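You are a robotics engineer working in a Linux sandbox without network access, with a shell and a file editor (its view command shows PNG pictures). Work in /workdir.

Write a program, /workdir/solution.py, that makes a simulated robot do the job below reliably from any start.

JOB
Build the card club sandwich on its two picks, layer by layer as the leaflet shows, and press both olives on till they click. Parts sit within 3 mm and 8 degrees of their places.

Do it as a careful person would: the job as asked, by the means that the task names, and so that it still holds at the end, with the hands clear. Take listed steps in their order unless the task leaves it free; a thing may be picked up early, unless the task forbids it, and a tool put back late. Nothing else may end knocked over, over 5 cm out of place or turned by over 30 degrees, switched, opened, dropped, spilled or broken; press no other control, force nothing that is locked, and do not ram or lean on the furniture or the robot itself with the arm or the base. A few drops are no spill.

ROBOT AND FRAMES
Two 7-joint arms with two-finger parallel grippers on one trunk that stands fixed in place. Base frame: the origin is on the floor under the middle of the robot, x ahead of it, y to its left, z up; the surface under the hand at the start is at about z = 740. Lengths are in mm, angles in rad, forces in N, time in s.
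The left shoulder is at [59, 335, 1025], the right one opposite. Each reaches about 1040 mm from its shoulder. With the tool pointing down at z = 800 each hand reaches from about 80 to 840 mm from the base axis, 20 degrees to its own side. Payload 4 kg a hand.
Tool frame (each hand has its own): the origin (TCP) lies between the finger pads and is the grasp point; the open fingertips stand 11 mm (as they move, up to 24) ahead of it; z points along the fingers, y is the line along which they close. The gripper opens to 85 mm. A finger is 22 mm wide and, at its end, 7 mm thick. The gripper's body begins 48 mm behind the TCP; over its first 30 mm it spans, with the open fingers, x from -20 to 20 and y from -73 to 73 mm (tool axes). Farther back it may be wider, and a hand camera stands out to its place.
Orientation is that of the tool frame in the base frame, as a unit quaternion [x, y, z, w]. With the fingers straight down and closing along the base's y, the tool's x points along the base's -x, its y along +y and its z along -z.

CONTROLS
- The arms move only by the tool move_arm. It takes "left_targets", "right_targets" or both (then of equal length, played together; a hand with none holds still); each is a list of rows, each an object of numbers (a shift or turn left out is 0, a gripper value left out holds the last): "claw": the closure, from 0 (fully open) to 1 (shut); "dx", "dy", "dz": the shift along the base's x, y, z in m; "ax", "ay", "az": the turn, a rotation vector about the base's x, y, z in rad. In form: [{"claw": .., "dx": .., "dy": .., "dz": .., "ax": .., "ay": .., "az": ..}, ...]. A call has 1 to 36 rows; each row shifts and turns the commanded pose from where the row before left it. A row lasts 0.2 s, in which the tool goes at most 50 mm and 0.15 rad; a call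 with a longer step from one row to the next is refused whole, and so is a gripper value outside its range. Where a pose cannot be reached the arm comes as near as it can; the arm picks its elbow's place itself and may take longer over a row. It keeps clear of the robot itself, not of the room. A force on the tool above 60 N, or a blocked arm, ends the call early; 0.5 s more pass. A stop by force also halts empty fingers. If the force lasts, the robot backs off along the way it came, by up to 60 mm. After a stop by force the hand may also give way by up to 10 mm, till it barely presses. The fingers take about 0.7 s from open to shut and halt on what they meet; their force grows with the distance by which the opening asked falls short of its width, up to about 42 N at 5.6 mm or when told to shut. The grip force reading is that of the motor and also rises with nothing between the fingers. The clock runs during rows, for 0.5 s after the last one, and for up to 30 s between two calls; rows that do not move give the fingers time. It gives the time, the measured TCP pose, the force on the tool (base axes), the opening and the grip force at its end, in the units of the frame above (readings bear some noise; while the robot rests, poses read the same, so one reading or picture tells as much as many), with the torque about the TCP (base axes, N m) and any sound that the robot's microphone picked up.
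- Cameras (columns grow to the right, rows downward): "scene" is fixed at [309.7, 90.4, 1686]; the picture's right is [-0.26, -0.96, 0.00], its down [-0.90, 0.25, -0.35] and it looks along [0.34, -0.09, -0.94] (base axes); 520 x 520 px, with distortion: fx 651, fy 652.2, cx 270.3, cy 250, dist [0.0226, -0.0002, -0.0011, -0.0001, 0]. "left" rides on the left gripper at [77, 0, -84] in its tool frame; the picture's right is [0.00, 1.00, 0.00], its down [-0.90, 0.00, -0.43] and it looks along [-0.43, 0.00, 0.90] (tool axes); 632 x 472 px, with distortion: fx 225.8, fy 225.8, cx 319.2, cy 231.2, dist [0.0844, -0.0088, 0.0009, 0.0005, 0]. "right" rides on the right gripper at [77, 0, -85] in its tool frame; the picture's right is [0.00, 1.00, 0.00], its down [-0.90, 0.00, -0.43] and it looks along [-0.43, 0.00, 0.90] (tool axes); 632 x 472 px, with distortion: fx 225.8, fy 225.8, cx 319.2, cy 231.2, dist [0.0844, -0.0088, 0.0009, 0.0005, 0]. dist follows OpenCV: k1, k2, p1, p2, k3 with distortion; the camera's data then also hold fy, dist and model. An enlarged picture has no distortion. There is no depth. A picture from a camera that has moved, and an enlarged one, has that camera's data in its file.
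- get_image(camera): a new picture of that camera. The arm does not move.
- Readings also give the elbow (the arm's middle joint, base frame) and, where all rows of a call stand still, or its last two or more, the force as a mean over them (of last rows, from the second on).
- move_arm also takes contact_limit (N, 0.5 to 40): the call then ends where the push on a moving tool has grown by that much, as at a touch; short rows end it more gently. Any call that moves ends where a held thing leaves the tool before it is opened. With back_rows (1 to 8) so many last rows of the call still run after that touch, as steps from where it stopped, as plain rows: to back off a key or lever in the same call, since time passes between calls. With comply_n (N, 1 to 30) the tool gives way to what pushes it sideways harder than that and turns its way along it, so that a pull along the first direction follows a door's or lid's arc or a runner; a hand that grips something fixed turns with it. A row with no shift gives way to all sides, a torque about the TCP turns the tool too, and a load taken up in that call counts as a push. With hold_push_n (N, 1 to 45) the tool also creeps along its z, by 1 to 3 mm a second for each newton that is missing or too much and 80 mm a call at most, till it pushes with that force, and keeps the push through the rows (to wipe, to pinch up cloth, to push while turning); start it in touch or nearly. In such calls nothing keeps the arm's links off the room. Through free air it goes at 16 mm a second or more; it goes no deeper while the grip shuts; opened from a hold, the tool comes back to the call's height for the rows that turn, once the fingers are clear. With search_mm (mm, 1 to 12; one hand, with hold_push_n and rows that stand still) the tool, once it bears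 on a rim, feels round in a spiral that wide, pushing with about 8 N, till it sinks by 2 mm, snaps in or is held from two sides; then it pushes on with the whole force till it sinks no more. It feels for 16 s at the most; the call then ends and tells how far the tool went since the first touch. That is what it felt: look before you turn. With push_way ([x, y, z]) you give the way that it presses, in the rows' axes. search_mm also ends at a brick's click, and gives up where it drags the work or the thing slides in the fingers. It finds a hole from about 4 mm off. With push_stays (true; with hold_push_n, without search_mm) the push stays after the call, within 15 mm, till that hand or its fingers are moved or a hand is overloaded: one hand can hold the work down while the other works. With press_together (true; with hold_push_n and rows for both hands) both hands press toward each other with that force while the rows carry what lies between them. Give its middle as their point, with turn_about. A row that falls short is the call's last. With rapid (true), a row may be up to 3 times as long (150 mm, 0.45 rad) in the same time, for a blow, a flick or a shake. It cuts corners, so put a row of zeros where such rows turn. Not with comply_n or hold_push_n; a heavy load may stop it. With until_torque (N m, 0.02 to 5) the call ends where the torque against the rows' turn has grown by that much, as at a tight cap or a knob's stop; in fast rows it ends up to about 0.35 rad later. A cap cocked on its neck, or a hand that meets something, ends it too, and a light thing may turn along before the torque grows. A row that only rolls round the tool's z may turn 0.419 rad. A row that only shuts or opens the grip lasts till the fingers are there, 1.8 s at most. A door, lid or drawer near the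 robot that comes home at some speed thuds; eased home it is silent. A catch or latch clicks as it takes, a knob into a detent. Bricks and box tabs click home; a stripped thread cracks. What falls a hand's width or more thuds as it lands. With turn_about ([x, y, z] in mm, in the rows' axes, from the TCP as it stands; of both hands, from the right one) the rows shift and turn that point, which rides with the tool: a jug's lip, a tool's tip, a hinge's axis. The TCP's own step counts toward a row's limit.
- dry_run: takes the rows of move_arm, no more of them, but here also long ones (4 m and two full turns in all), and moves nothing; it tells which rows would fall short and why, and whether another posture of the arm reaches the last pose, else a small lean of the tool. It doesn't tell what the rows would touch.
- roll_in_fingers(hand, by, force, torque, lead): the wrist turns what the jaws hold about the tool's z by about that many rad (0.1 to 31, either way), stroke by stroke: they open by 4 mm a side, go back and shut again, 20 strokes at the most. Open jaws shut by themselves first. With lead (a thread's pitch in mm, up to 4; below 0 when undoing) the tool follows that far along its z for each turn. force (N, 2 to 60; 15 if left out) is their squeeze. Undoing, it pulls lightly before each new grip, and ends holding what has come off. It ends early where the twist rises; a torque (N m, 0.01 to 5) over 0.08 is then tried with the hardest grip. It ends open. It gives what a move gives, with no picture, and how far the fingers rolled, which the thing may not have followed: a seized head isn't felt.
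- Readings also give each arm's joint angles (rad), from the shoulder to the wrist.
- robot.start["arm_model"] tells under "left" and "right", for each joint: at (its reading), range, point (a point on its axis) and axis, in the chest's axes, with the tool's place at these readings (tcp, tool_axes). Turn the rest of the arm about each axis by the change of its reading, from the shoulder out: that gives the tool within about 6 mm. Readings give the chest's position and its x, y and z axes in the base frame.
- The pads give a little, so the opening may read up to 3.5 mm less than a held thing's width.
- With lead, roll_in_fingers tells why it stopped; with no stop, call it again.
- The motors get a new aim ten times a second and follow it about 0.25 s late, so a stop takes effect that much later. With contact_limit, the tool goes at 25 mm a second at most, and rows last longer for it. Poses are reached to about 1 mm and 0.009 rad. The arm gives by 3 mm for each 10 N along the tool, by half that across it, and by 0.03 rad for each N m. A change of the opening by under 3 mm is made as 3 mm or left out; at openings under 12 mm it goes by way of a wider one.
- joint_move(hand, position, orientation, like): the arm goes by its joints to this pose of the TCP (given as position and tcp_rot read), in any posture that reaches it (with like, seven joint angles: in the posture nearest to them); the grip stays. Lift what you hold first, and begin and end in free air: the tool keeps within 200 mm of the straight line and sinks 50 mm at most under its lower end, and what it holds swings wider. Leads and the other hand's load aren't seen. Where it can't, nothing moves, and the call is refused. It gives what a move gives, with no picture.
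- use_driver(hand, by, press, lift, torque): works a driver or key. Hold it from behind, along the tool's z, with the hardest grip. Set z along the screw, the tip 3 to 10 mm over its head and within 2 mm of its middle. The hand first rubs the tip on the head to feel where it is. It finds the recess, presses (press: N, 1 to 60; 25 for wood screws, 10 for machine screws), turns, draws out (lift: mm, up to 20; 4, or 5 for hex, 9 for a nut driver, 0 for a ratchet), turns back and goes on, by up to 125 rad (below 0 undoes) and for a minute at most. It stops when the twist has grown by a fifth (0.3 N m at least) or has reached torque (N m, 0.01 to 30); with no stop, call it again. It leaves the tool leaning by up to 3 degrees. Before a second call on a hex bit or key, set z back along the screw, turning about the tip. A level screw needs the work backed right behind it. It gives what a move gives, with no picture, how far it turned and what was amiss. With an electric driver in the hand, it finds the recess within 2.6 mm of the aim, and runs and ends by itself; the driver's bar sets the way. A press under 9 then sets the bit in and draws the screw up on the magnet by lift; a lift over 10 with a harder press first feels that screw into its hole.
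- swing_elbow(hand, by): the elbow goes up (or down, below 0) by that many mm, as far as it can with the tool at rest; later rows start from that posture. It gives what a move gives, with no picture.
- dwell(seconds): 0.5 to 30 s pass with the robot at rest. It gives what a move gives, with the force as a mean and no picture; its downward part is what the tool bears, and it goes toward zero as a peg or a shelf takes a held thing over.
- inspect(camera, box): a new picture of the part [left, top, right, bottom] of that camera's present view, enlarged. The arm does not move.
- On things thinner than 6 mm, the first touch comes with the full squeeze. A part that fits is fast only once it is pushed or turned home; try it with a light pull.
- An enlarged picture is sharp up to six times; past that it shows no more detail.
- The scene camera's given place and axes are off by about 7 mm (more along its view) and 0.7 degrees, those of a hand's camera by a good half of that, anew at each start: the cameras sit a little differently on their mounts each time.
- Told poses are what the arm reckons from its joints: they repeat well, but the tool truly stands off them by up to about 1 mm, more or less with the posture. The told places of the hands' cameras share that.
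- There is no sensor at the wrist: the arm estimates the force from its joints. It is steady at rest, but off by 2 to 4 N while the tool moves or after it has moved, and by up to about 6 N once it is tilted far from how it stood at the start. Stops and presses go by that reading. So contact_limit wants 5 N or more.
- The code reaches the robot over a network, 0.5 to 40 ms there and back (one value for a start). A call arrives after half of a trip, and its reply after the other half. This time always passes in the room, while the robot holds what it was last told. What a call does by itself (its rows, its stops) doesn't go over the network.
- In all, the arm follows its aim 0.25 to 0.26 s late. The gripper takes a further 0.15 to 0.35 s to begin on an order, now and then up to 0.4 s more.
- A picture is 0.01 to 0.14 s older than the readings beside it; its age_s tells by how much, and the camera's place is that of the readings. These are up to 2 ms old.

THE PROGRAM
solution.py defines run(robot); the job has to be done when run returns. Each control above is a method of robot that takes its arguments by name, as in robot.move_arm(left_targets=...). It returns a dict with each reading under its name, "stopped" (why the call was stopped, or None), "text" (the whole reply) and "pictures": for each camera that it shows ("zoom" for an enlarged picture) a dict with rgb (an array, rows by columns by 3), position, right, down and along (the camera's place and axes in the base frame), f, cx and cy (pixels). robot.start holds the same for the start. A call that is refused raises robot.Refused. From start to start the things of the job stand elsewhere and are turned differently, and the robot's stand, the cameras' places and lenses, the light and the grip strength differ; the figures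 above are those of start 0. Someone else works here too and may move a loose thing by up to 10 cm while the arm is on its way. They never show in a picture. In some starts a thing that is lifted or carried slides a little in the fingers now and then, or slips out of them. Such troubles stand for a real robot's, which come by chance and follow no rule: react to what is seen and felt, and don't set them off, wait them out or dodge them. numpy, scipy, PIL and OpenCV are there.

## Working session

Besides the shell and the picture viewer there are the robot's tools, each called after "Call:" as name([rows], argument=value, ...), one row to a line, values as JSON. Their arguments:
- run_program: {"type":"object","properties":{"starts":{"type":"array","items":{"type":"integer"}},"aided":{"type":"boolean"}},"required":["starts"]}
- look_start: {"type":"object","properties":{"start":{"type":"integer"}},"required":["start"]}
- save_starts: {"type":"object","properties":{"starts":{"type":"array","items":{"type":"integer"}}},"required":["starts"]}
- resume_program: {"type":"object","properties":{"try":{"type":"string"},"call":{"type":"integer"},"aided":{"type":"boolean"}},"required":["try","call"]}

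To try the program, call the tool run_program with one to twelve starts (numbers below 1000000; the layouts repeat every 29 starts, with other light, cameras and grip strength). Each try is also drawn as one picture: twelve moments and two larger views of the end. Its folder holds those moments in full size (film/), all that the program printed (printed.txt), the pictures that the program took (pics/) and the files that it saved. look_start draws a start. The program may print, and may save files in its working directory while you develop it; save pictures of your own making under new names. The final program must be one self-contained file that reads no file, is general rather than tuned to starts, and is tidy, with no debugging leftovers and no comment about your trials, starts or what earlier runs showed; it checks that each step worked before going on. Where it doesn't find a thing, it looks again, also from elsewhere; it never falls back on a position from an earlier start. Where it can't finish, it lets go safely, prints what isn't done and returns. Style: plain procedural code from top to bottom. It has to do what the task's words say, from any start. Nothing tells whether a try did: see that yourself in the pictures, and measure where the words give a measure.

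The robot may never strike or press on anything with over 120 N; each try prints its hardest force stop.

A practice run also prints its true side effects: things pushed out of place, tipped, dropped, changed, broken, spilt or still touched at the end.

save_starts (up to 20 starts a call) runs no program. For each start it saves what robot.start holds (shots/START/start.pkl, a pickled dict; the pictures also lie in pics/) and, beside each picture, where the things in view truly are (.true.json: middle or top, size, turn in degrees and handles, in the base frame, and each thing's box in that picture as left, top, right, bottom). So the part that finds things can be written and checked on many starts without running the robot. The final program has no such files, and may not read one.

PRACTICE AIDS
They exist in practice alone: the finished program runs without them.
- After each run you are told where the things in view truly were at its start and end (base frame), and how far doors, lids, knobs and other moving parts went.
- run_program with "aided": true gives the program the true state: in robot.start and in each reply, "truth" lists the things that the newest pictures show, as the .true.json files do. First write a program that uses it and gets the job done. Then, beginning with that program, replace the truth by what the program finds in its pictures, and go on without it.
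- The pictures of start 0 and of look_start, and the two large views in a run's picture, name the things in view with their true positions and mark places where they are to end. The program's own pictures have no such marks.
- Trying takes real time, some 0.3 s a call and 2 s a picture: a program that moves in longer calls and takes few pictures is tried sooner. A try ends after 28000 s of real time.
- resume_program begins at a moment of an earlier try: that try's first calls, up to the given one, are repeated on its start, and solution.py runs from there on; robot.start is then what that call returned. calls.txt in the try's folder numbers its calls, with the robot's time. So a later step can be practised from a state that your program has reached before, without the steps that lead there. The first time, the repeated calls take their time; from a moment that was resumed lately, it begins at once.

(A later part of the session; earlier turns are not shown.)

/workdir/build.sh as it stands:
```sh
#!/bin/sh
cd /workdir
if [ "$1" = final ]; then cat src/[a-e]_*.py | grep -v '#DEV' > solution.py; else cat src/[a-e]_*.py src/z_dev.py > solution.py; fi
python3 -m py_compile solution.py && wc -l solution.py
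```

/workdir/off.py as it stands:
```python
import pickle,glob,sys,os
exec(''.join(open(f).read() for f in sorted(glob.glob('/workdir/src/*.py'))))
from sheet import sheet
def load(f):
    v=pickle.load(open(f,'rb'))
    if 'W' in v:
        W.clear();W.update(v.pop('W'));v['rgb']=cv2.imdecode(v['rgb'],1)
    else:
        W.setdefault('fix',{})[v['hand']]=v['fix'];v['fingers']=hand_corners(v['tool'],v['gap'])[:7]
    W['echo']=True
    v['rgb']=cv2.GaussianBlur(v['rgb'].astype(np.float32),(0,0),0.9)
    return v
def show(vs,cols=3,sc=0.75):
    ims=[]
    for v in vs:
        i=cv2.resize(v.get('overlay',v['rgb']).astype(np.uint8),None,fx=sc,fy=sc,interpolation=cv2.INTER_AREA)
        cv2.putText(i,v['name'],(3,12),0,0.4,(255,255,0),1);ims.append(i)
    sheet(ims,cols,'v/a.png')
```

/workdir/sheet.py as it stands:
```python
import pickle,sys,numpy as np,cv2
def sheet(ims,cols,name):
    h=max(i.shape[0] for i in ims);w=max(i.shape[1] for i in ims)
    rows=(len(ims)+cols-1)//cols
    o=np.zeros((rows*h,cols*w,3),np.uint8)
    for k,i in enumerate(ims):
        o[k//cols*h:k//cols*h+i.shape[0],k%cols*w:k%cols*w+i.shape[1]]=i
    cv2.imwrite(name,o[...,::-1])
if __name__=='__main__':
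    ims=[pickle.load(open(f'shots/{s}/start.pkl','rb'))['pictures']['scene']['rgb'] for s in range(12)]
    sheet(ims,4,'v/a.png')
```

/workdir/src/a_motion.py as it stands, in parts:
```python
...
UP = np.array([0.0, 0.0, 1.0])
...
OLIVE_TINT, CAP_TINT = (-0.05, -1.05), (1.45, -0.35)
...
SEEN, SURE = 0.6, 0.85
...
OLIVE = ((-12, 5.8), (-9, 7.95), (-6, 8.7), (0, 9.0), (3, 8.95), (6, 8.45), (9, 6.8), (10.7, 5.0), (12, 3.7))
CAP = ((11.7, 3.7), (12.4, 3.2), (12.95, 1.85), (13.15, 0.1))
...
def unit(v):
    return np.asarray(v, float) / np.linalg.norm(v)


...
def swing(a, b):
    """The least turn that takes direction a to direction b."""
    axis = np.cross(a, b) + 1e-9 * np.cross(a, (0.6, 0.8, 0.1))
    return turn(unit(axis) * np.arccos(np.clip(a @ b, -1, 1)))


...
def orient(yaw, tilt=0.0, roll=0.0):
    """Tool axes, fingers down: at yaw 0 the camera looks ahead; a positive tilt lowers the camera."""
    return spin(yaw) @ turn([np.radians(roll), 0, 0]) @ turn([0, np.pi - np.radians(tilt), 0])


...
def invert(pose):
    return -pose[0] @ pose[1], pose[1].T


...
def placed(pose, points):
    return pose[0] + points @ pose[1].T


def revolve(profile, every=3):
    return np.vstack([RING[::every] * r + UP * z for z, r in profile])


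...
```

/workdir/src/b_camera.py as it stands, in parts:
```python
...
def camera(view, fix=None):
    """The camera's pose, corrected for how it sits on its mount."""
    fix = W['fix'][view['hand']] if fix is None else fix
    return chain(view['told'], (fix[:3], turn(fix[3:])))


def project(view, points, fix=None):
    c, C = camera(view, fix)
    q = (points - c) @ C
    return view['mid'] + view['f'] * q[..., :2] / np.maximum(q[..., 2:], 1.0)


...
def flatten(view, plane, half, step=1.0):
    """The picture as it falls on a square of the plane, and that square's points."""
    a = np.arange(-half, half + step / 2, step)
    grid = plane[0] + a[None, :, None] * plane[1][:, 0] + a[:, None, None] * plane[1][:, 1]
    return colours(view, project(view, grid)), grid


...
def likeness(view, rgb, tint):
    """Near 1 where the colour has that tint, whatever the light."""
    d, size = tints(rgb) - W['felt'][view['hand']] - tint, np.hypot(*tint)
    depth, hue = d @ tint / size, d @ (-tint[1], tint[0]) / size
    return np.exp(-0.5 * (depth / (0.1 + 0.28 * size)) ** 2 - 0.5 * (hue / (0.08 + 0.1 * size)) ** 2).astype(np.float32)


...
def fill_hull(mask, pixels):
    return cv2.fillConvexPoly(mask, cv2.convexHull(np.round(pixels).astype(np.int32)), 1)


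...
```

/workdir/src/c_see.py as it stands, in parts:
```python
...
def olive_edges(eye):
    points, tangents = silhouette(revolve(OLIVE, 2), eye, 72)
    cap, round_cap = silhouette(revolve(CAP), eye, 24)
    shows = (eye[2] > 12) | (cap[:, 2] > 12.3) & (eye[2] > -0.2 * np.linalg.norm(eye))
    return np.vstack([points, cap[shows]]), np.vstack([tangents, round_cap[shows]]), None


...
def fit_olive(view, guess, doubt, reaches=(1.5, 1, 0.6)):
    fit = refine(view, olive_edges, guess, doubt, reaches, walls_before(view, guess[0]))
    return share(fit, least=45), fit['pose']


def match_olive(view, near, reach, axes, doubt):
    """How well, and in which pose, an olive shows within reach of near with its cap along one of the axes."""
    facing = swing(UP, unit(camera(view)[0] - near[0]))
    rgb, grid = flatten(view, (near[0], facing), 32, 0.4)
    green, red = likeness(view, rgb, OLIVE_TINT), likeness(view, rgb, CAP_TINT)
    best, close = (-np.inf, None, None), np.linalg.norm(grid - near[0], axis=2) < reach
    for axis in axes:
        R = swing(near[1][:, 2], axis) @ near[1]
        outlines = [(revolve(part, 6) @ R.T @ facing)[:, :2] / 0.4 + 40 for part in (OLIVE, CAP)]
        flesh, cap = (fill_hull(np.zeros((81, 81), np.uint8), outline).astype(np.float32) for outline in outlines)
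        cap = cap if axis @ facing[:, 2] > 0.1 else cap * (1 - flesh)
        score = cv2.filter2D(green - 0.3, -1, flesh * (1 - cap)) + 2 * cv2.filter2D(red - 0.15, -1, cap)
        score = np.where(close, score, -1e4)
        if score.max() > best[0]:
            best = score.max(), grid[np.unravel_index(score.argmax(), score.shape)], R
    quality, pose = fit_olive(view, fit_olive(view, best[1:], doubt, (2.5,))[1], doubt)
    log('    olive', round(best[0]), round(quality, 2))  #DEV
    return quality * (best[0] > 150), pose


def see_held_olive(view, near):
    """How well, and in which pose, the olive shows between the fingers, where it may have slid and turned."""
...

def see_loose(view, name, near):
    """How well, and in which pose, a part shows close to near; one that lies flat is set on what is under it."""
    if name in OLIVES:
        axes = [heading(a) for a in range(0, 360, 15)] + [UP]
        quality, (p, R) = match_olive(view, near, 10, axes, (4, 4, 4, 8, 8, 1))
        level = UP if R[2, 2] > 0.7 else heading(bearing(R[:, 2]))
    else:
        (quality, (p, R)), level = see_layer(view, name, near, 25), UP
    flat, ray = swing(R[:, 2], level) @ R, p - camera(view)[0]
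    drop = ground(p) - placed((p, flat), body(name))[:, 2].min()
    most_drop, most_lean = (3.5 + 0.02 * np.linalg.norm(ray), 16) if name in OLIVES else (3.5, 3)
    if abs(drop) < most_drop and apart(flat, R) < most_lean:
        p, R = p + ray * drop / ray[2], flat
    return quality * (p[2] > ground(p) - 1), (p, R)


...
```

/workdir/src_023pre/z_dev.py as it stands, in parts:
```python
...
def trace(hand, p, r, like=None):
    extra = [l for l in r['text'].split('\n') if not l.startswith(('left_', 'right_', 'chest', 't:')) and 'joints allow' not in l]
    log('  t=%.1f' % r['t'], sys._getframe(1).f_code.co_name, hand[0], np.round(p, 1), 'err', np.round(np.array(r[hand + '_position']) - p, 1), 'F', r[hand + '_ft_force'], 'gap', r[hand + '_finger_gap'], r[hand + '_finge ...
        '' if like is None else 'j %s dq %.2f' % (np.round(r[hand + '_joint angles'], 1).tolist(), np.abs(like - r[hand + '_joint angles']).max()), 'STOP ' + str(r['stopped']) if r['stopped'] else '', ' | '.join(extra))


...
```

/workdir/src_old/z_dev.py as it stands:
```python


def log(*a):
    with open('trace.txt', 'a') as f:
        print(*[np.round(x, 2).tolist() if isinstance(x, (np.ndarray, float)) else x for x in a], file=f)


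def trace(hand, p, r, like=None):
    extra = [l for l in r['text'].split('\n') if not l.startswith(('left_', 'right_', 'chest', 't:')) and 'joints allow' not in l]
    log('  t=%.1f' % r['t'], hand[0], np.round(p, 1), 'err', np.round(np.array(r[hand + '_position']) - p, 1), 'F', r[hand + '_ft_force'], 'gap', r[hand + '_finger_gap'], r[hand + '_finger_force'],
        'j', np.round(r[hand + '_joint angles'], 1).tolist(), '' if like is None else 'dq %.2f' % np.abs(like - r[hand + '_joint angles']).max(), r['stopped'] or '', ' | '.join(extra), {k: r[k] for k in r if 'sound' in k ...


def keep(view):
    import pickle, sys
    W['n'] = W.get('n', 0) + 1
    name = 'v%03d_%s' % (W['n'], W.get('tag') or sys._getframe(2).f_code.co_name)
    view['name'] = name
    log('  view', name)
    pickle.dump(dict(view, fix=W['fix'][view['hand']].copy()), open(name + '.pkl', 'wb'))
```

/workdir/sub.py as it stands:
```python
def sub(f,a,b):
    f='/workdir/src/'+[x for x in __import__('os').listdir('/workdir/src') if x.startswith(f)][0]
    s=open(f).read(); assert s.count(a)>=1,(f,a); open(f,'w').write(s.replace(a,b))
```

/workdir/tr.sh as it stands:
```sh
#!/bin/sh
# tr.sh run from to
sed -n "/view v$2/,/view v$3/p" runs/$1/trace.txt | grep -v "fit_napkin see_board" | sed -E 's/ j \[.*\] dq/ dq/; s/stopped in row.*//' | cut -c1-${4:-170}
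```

View /workdir/v/a.png

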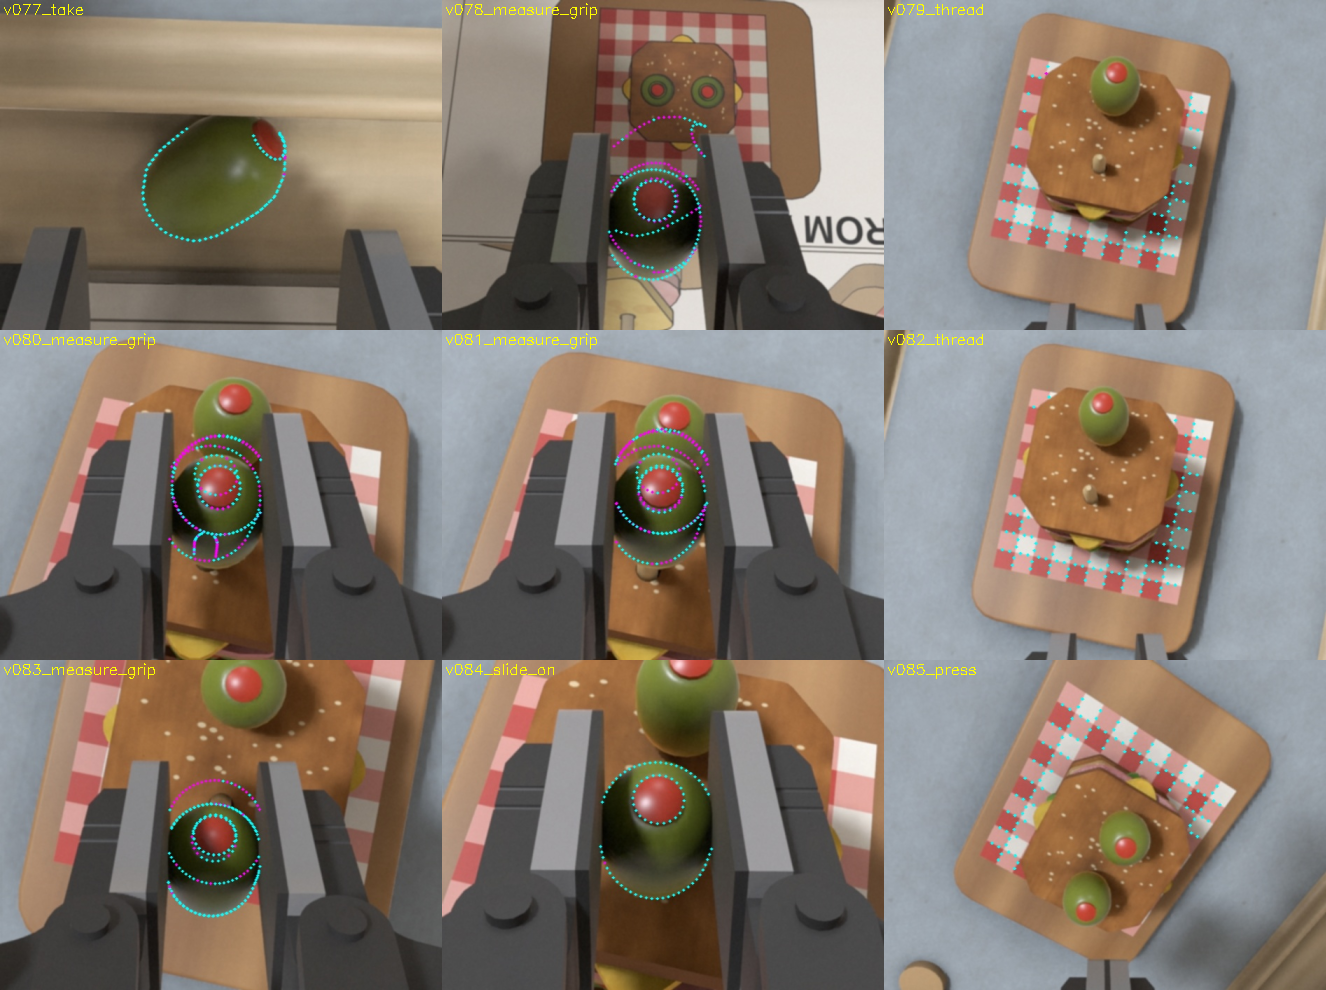

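```bash
cd /workdir && cat > t13.py <<'E'
exec(open('off.py').read())
import re,time
log=lambda *a:None
note=lambda *a:None
cases=[]
for d in sorted(glob.glob('runs/02[0-9]_start*')+glob.glob('runs/019_start*')):
    if not os.path.exists(d+'/trace.txt'): continue
    L=open(d+'/trace.txt').read().split('\n')
    for i,l in enumerate(L):
        if 'fit fit_olive see_held_olive' in l and L[i-1].strip().startswith('view'):
            a=[np.array(eval(x)) for x in re.findall(r'\[[^\]]*\]',l)]
            cases.append((d+'/'+L[i-1].split()[1]+'.pkl',(a[0]-a[2],swing(UP,unit(a[1])))))
res={}
t=time.time()
for f,near in cases:
    v=load(f); q,p=see_held_olive(v,near); res[f]=(q,p)
pickle.dump(res,open(sys.argv[1],'wb'))
qs=np.array([r[0] for r in res.values()]); print(len(qs),np.histogram(qs,[0,.3,.6,.7,.8,.85,.9,1.01])[0],time.time()-t)
if len(sys.argv)>2:
    old=pickle.load(open(sys.argv[2],'rb'))
    for f in res:
        if f in old:
            (q,p),(q0,p0)=res[f],old[f]
            dd=np.linalg.norm(p[0]-p0[0]); da=np.degrees(np.arccos(min(1,p[1][:,2]@p0[1][:,2])))
            if dd>0.7 or da>4 or q<0.85: print(f[5:-17],round(q0,2),round(q,2),round(dd,1),round(da))
E
python3 t13.py /tmp/h0.pkl /tmp/h0.pkl
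```

```text
218 [  0   5   3   3   6  23 178] 22.727809190750122
019_start14/v075 0.82 0.82 0.0 0
019_start17/v078 0.79 0.79 0.0 0
021_start27/v111 0.85 0.85 0.0 0
021_start28/v120 0.82 0.82 0.0 0
021_start28/v134 0.6 0.6 0.0 0
021_start28/v145 0.64 0.64 0.0 0
021_start28/v148 0.56 0.56 0.0 0
021_start28/v151 0.47 0.47 0.0 0
021_start28/v154 0.67 0.67 0.0 0
021_start28/v157 0.53 0.53 0.0 0
022_start33/v080 0.75 0.75 0.0 0
022_start36/v089 0.85 0.85 0.0 0
023_start414102/v084 0.84 0.84 0.0 0
023_start50731/v069 0.82 0.82 0.0 0
023_start532184/v080 0.63 0.63 0.0 0
023_start532184/v081 0.52 0.52 0.0 0
023_start532184/v083 0.76 0.76 0.0 0
```

```bash
cd /workdir && python3 - <<'E'
from sub import sub
s=open('src/c_see.py').read()
a=s.index("def match_olive"); b=s.index("def see_loose")
s=s[:a]+'''def olive_guesses(view, near, reach, axes):
    """Poses within reach of near, the cap along one of the axes, that match the green and red best."""
    facing = swing(UP, unit(camera(view)[0] - near[0]))
    rgb, grid = flatten(view, (near[0], facing), 32, 0.4)
    green, red = likeness(view, rgb, OLIVE_TINT), likeness(view, rgb, CAP_TINT)
    scored, close = [], np.linalg.norm(grid - near[0], axis=2) < reach
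    for axis in axes:
        R = swing(near[1][:, 2], axis) @ near[1]
        outlines = [(revolve(part, 6) @ R.T @ facing)[:, :2] / 0.4 + 40 for part in (OLIVE, CAP)]
        flesh, cap = (fill_hull(np.zeros((81, 81), np.uint8), outline).astype(np.float32) for outline in outlines)
        cap = cap if axis @ facing[:, 2] > 0.1 else cap * (1 - flesh)
        score = (cv2.filter2D(green - 0.3, -1, flesh * (1 - cap)) + 2 * cv2.filter2D(red - 0.15, -1, cap)) * close
        scored.append((score.max(), grid[np.unravel_index(score.argmax(), score.shape)], R))
    guesses = []
    for score, p, R in sorted(scored, key=lambda entry: -entry[0]):
        if score > 150 and all(R[:, 2] @ other[:, 2] < 0.93 for _, other in guesses):
            guesses.append((p, R))
    return guesses


def match_olive(view, guesses, doubt, best):
    """How well, and in which pose, an olive shows near one of the guesses, unless best is as good."""
    for guess in guesses:
        if best[0] < SURE:
            quality, pose = fit_olive(view, fit_olive(view, guess, doubt, (2.5,))[1], doubt)
            log('    olive', round(quality, 2))  #DEV
            best = (quality, pose) if quality > best[0] + 0.07 else best
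    return best


def see_held_olive(view, near):
    """How well, and in which pose, the olive shows between the fingers, where it may have slid and turned."""
    best = fit_olive(view, near, (1.5, 1.5, 1.5, 5, 5, 1))
    axes = [near[1] @ orient(yaw, tilt)[:, 2] for tilt in range(90, 180, 16) for yaw in range(0, 360, 20)]
    for enough, reach in ((SURE, 8), (SEEN, 20)):
        if best[0] < enough:
            best = match_olive(view, olive_guesses(view, near, reach, axes)[:8], (reach / 4,) * 3 + (12, 12, 1), best)
    return best


'''+s[b:]
open('src/c_see.py','w').write(s)
sub('c_', """        quality, (p, R) = match_olive(view, near, 10, axes, (4, 4, 4, 8, 8, 1))""",
"""        quality, (p, R) = match_olive(view, olive_guesses(view, near, 10, axes)[:1], (4, 4, 4, 8, 8, 1), (0.0, near))""")
E
python3 t13.py /tmp/h1.pkl /tmp/h0.pkl
```

```text
218 [  0   0   0   5   5  25 183] 23.7825984954834
019_start14/v075 0.82 0.96 5.4 9
019_start17/v078 0.79 0.89 1.5 4
021_start27/v111 0.85 0.85 0.0 0
021_start28/v120 0.82 0.91 4.4 96
021_start28/v134 0.6 0.83 6.9 75
021_start28/v145 0.64 0.75 13.6 9
021_start28/v148 0.56 0.73 4.4 21
021_start28/v151 0.47 0.9 17.8 35
021_start28/v154 0.67 0.8 10.7 11
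021_start28/v157 0.53 0.76 9.0 15
022_start33/v080 0.75 0.86 3.9 5
022_start36/v089 0.85 0.85 0.0 0
023_start414102/v084 0.84 0.84 0.0 0
023_start50731/v069 0.82 0.82 0.0 0
023_start532184/v080 0.63 0.98 4.6 22
023_start532184/v081 0.52 0.99 2.2 8
023_start532184/v083 0.76 0.76 0.0 0
```

```bash
cd /workdir && cat > t14.py <<'E'
exec(open('off.py').read())
new=pickle.load(open(sys.argv[1],'rb')); old=pickle.load(open(sys.argv[2],'rb'))
vs=[]
for f in new:
    (q,p),(q0,p0)=new[f],old[f]
    if np.linalg.norm(p[0]-p0[0])>0.7 or q<0.84:
        v=load(f); im=(255*(v['rgb']/255)**0.7).astype(np.uint8)
        for pose,c in ((p0,(255,0,255)),(p,(0,255,255))):
            pts=olive_edges(placed(invert(pose),camera(v)[0]))[0]
            for x in project(v,placed(pose,pts)): cv2.circle(im,tuple(int(a) for a in x),2,c,-1)
        v['overlay']=im[:,80:-80]; v['name']='%s %.2f>%.2f'%(f[5:-17],q0,q); vs.append(v)
show(vs,5,0.6)
E
python3 t14.py /tmp/h1.pkl /tmp/h0.pkl
```

```text
(no output)
```

View /workdir/v/a.png

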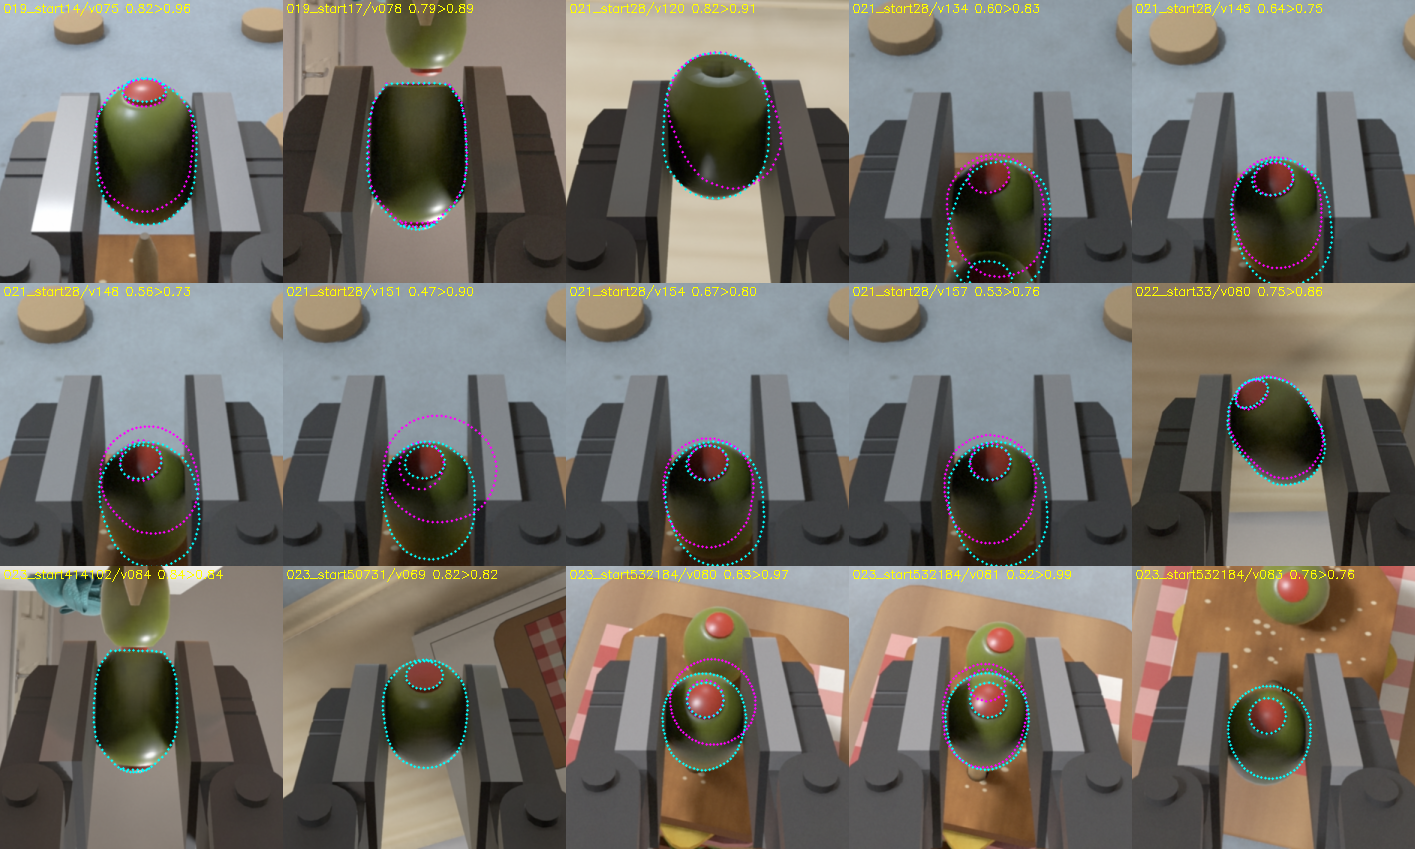

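```bash
cd /workdir && ./tr.sh 021_start28 128 160 170 | grep -v "fit fit_\|    olive\|cross r" | head -120
```

```text
  view v128_press
    threaded first olive 0.99 [-1.32, 0.75, 0.57] 0.66
  t=726.3 move l [644.7, -55.0, 880.2] err [-0.3, -0.4, 0.2] F [1.7, 0.7, -0.7] gap 0.0 31.6   
  t=727.8 move l [644.7, -55.0, 871.2] err [0.3, -0.3, -0.2] F [1.4, 0.6, 0.7] gap 0.0 30.8   
  t=731.5 move l [644.7, -55.0, 833.1] err [0.5, -0.8, 32.1] F [0.9, 0.6, 2.2] gap 0.0 28.6  STOP 
  t=733.5 move l [644.7, -55.0, 895.2] err [0.2, 0.5, -1.0] F [1.4, 0.6, -0.3] gap 0.0 31.2   
== second olive 0
  grasp second olive 83.1 right [802.2, -191.2, 766.3] yaw 4.9 z [0.26, 0.02, -0.97] 26.06
  t=734.9 claw r [429.8, -470.3, 999.7] err [0.0, 0.0, 0.0] F [-0.5, 1.5, -0.6] gap 38.9 0.0   
  t=742.0 cross l [430.0, 470.0, 1000.0] err [-0.1, 0.0, -0.4] F [2.2, 0.2, 1.1] gap 0.0 31.1 dq 0.06  
  t=749.4 move r [794.0, -191.9, 797.2] err [0.3, -0.5, -0.5] F [-0.5, 1.6, 0.7] gap 38.9 0.0   
  view v129_take
  grasp second olive 82.31 right [802.6, -192.2, 766.3] yaw 7.4 z [0.26, 0.03, -0.97] 26.06
  t=751.2 move r [797.9, -192.8, 783.7] err [-0.1, -0.0, -0.6] F [-0.1, -0.1, -1.2] gap 38.9 0.1   
  t=752.7 move r [802.6, -192.2, 766.3] err [-0.1, 0.3, 1.2] F [-1.6, 0.5, -0.3] gap 38.9 0.0   
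  t=754.1 claw r [802.5, -191.9, 767.4] err [0.0, 0.0, 0.0] F [-1.6, 0.4, -0.2] gap 25.7 38.8   
  t=756.0 move r [802.5, -191.9, 885.6] err [0.0, 0.0, -0.4] F [0.1, 0.0, 1.1] gap 25.7 39.0   
  view v130_measure_grip
  held second olive [-4.7, -0.0, 16.6] yaw 14.5 z [-0.25, 0.97, -0.03] change [0.57, -0.02, -1.1] 1.92
  seat second olive inf None
set down second olive [695.4, -198.5, 771.7] yaw -52.4 z [0.15, -0.21, -0.97]
  t=765.5 move r [695.4, -198.5, 783.7] err [0.4, -0.2, -0.0] F [0.6, 1.2, -1.6] gap 25.7 38.8   
  t=767.0 move r [695.4, -198.5, 771.7] err [-0.6, 0.0, 0.3] F [0.5, 1.5, 0.1] gap 25.7 38.9   
  t=768.1 claw r [694.8, -198.5, 772.0] err [0.0, 0.0, 0.0] F [0.4, 1.5, 0.1] gap 35.1 0.0   
  t=770.0 move r [694.8, -198.5, 884.9] err [0.1, -0.2, -0.1] F [0.5, 0.4, 0.5] gap 35.1 0.1   
== second olive 1
  grasp second olive 14.31 right [690.4, -200.1, 771.7] yaw -157.2 z [0.24, 0.1, -0.97] 17.84
  t=771.6 claw r [694.9, -198.7, 884.7] err [0.0, 0.0, 0.0] F [0.4, 0.4, 0.5] gap 31.3 0.1   
  t=785.8 move r [682.8, -203.3, 802.6] err [-0.1, -0.4, -0.7] F [0.2, -0.7, 1.4] gap 31.3 0.0   
  view v131_take
  grasp second olive 15.76 right [696.5, -199.0, 771.7] yaw -158.1 z [0.24, 0.1, -0.97] 17.83
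  t=787.5 move r [692.2, -200.7, 789.1] err [0.3, -0.2, 0.2] F [0.7, 1.7, 0.5] gap 31.3 0.0   
  t=789.1 move r [696.5, -199.0, 771.7] err [-0.1, 0.3, 0.2] F [0.5, -0.7, 0.9] gap 31.3 0.0   
  t=790.4 claw r [696.4, -198.7, 771.9] err [0.0, 0.0, 0.0] F [0.5, -0.6, 1.0] gap 18.1 39.0   
  t=792.3 move r [696.4, -198.7, 886.0] err [-0.4, -0.4, -0.2] F [0.5, 0.0, 0.3] gap 18.1 39.0   
  view v132_measure_grip
  held second olive [5.7, 0.7, 15.3] yaw -93.5 z [0.96, 0.01, -0.27] change [0.5, 0.68, -1.9] 0.91
  seat second olive 5.3 [-14.0, 0.0, 68.3] yaw -75.0 z [0.0, 0.0, 1.0]
REFUSED right [644.67, -124.15, 886.38] [0.11, 0.84, -0.0, 1.23, -0.57, 1.09, 1.76] [-0.27, 0.97, -0.98, 1.27, -2.25, -1.04, -0.36] it found no way there; nothing moved
  t=795.4 move r [683.2, -180.4, 895.9] err [0.2, 0.1, -0.3] F [0.9, -0.7, 0.2] gap 18.1 39.2   
  t=798.6 move r [670.3, -161.6, 907.5] err [-0.3, 0.1, -0.6] F [-0.5, -0.7, 2.5] gap 18.1 38.1   
  t=801.7 move r [657.5, -142.9, 896.2] err [0.4, 0.9, 0.4] F [-1.9, -1.0, 2.5] gap 18.1 38.9   
  t=804.6 move r [644.7, -124.1, 886.4] err [-0.4, 0.0, 1.1] F [-1.9, -0.5, 0.3] gap 18.1 38.8   
  view v133_thread
  t=815.8 move r [644.9, -50.2, 855.3] err [-0.4, 0.2, -0.3] F [-3.9, -3.1, 1.2] gap 18.1 39.3   
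SABOTAGE second olive near 0.91
  t=817.0 claw r [644.5, -50.0, 855.1] err [0.0, 0.0, 0.0] F [-3.9, -3.0, 1.3] gap 23.2 0.1   
  t=818.1 claw r [644.5, -50.0, 855.2] err [0.0, 0.0, 0.0] F [-3.4, -2.9, 1.2] gap 17.3 38.9   
  view v134_measure_grip
  held second olive NOT SEEN
  seat second olive 4.1 [-14.0, 0.0, 68.3] yaw -75.0 z [0.0, 0.0, 1.0]
  t=820.1 move r [644.5, -50.0, 899.2] err [0.4, 0.0, 0.6] F [-2.8, -3.9, 2.4] gap 17.3 38.6   
  view v135_thread
  t=830.3 move r [643.8, -42.2, 851.2] err [-0.3, 0.0, 13.3] F [-3.3, -1.3, 3.6] gap 17.3 38.5  STOP 
  view v136_measure_grip
  held second olive NOT SEEN
  seat second olive 4.44 [-14.0, 0.0, 68.3] yaw -75.0 z [0.0, 0.0, 1.0]
  t=832.1 move r [643.5, -42.2, 899.7] err [0.1, -0.1, -0.1] F [-2.7, -2.3, 1.3] gap 17.3 38.8   
  view v137_thread
  t=841.5 move r [644.4, -42.0, 851.7] err [-0.0, 0.4, 12.7] F [-4.0, -1.7, 1.6] gap 17.3 38.9  STOP 
  view v138_measure_grip
  held second olive NOT SEEN
  seat second olive 4.25 [-14.0, 0.0, 68.3] yaw -75.0 z [0.0, 0.0, 1.0]
  t=843.4 move r [644.4, -41.6, 900.1] err [-0.2, -0.4, 0.3] F [-3.0, -1.2, 1.6] gap 17.3 38.6   
  view v139_thread
  t=852.6 move r [644.1, -42.0, 851.1] err [-0.0, -0.1, 13.5] F [-3.4, -2.2, 2.6] gap 17.3 38.5  STOP 
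  view v140_measure_grip
  held second olive NOT SEEN
  seat second olive 4.5 [-14.0, 0.0, 68.3] yaw -75.0 z [0.0, 0.0, 1.0]
  t=854.4 move r [644.1, -42.1, 899.7] err [-0.1, 0.1, -0.2] F [-3.8, -2.7, 2.0] gap 17.3 38.8   
  view v141_thread
  t=864.0 move r [643.6, -41.7, 851.6] err [-0.0, 0.3, 1.0] F [-3.3, -0.2, 4.3] gap 17.3 38.8   
  view v142_measure_grip
  held second olive NOT SEEN
  t=865.8 move r [643.6, -41.7, 859.6] err [0.1, -0.4, -1.8] F [-3.1, -2.0, 1.7] gap 17.3 39.2   
  view v143_measure_grip
  held second olive NOT SEEN
  seat second olive 4.29 [-14.0, 0.0, 68.3] yaw -75.0 z [0.0, 0.0, 1.0]
  t=867.9 move r [643.7, -42.1, 900.0] err [0.0, -0.3, 0.7] F [-2.5, -0.9, 1.7] gap 17.3 38.7   
  view v144_thread
  t=878.2 move r [644.3, -43.7, 851.2] err [-0.2, 0.4, 1.3] F [-3.3, -0.9, 5.7] gap 17.3 38.7   
  view v145_measure_grip
  held second olive NOT SEEN
  t=880.0 move r [644.3, -43.7, 859.2] err [0.0, -0.6, -1.0] F [-3.1, -1.6, 2.1] gap 17.3 38.5   
  view v146_measure_grip
  held second olive NOT SEEN
  seat second olive 4.44 [-14.0, 0.0, 68.3] yaw -75.0 z [0.0, 0.0, 1.0]
  t=882.1 move r [644.3, -44.3, 899.4] err [-0.1, 0.6, 0.3] F [-4.9, -0.3, 2.6] gap 17.3 39.0   
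  view v147_thread
  t=891.7 move r [644.9, -45.3, 851.6] err [0.4, 0.6, 0.9] F [-3.2, -0.8, 4.7] gap 17.3 39.0   
  view v148_measure_grip
  held second olive NOT SEEN
  t=893.5 move r [644.9, -45.3, 859.6] err [-0.4, 0.1, -0.3] F [-2.8, -0.5, 1.8] gap 17.3 39.1   
  view v149_measure_grip
  held second olive NOT SEEN
  seat second olive 4.26 [-14.0, 0.0, 68.3] yaw -75.0 z [0.0, 0.0, 1.0]
  t=895.6 move r [644.5, -45.2, 900.0] err [0.3, -0.5, 0.2] F [-3.9, -1.9, 0.9] gap 17.3 38.2   
  view v150_thread
  t=905.2 move r [645.9, -47.1, 852.1] err [-0.3, 0.7, 0.7] F [-2.9, -2.7, 1.2] gap 17.3 39.2   
  view v151_measure_grip
  held second olive NOT SEEN
  t=907.0 move r [645.9, -47.1, 860.1] err [0.1, -0.1, 0.4] F [-2.6, -1.1, 0.5] gap 17.3 38.4   
  view v152_measure_grip
  held second olive NOT SEEN
  seat second olive 4.05 [-14.0, 0.0, 68.3] yaw -75.0 z [0.0, 0.0, 1.0]
  t=908.5 move r [646.0, -47.2, 900.1] err [0.1, 0.0, -0.3] F [-3.4, -1.8, 1.9] gap 17.3 38.1   
  view v153_thread
  t=918.1 move r [646.2, -47.1, 851.9] err [-0.9, 0.4, 0.8] F [-2.0, -1.3, 3.8] gap 17.3 38.7   
  view v154_measure_grip
  held second olive NOT SEEN
  t=919.9 move r [646.2, -47.1, 859.9] err [1.0, -0.3, -0.5] F [-2.8, -1.6, 1.4] gap 17.3 38.8   
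  view v155_measure_grip
  held second olive NOT SEEN
  seat second olive 4.14 [-14.0, 0.0, 68.3] yaw -75.0 z [0.0, 0.0, 1.0]
  t=922.0 move r [647.2, -47.4, 899.5] err [-0.3, -0.2, 0.2] F [-2.7, -1.1, 1.4] gap 17.3 38.6   
  view v156_thread
  t=932.2 move r [647.3, -48.6, 851.6] err [-0.1, 1.1, 0.9] F [-2.1, -1.3, 4.0] gap 17.3 38.4   
  view v157_measure_grip
  held second olive NOT SEEN
  t=934.1 move r [647.3, -48.6, 859.6] err [0.1, -0.4, -0.3] F [-3.1, -1.6, 0.9] gap 17.3 39.4   
```

```bash
cd /workdir && ./build.sh
```

```text
1370 solution.py
```

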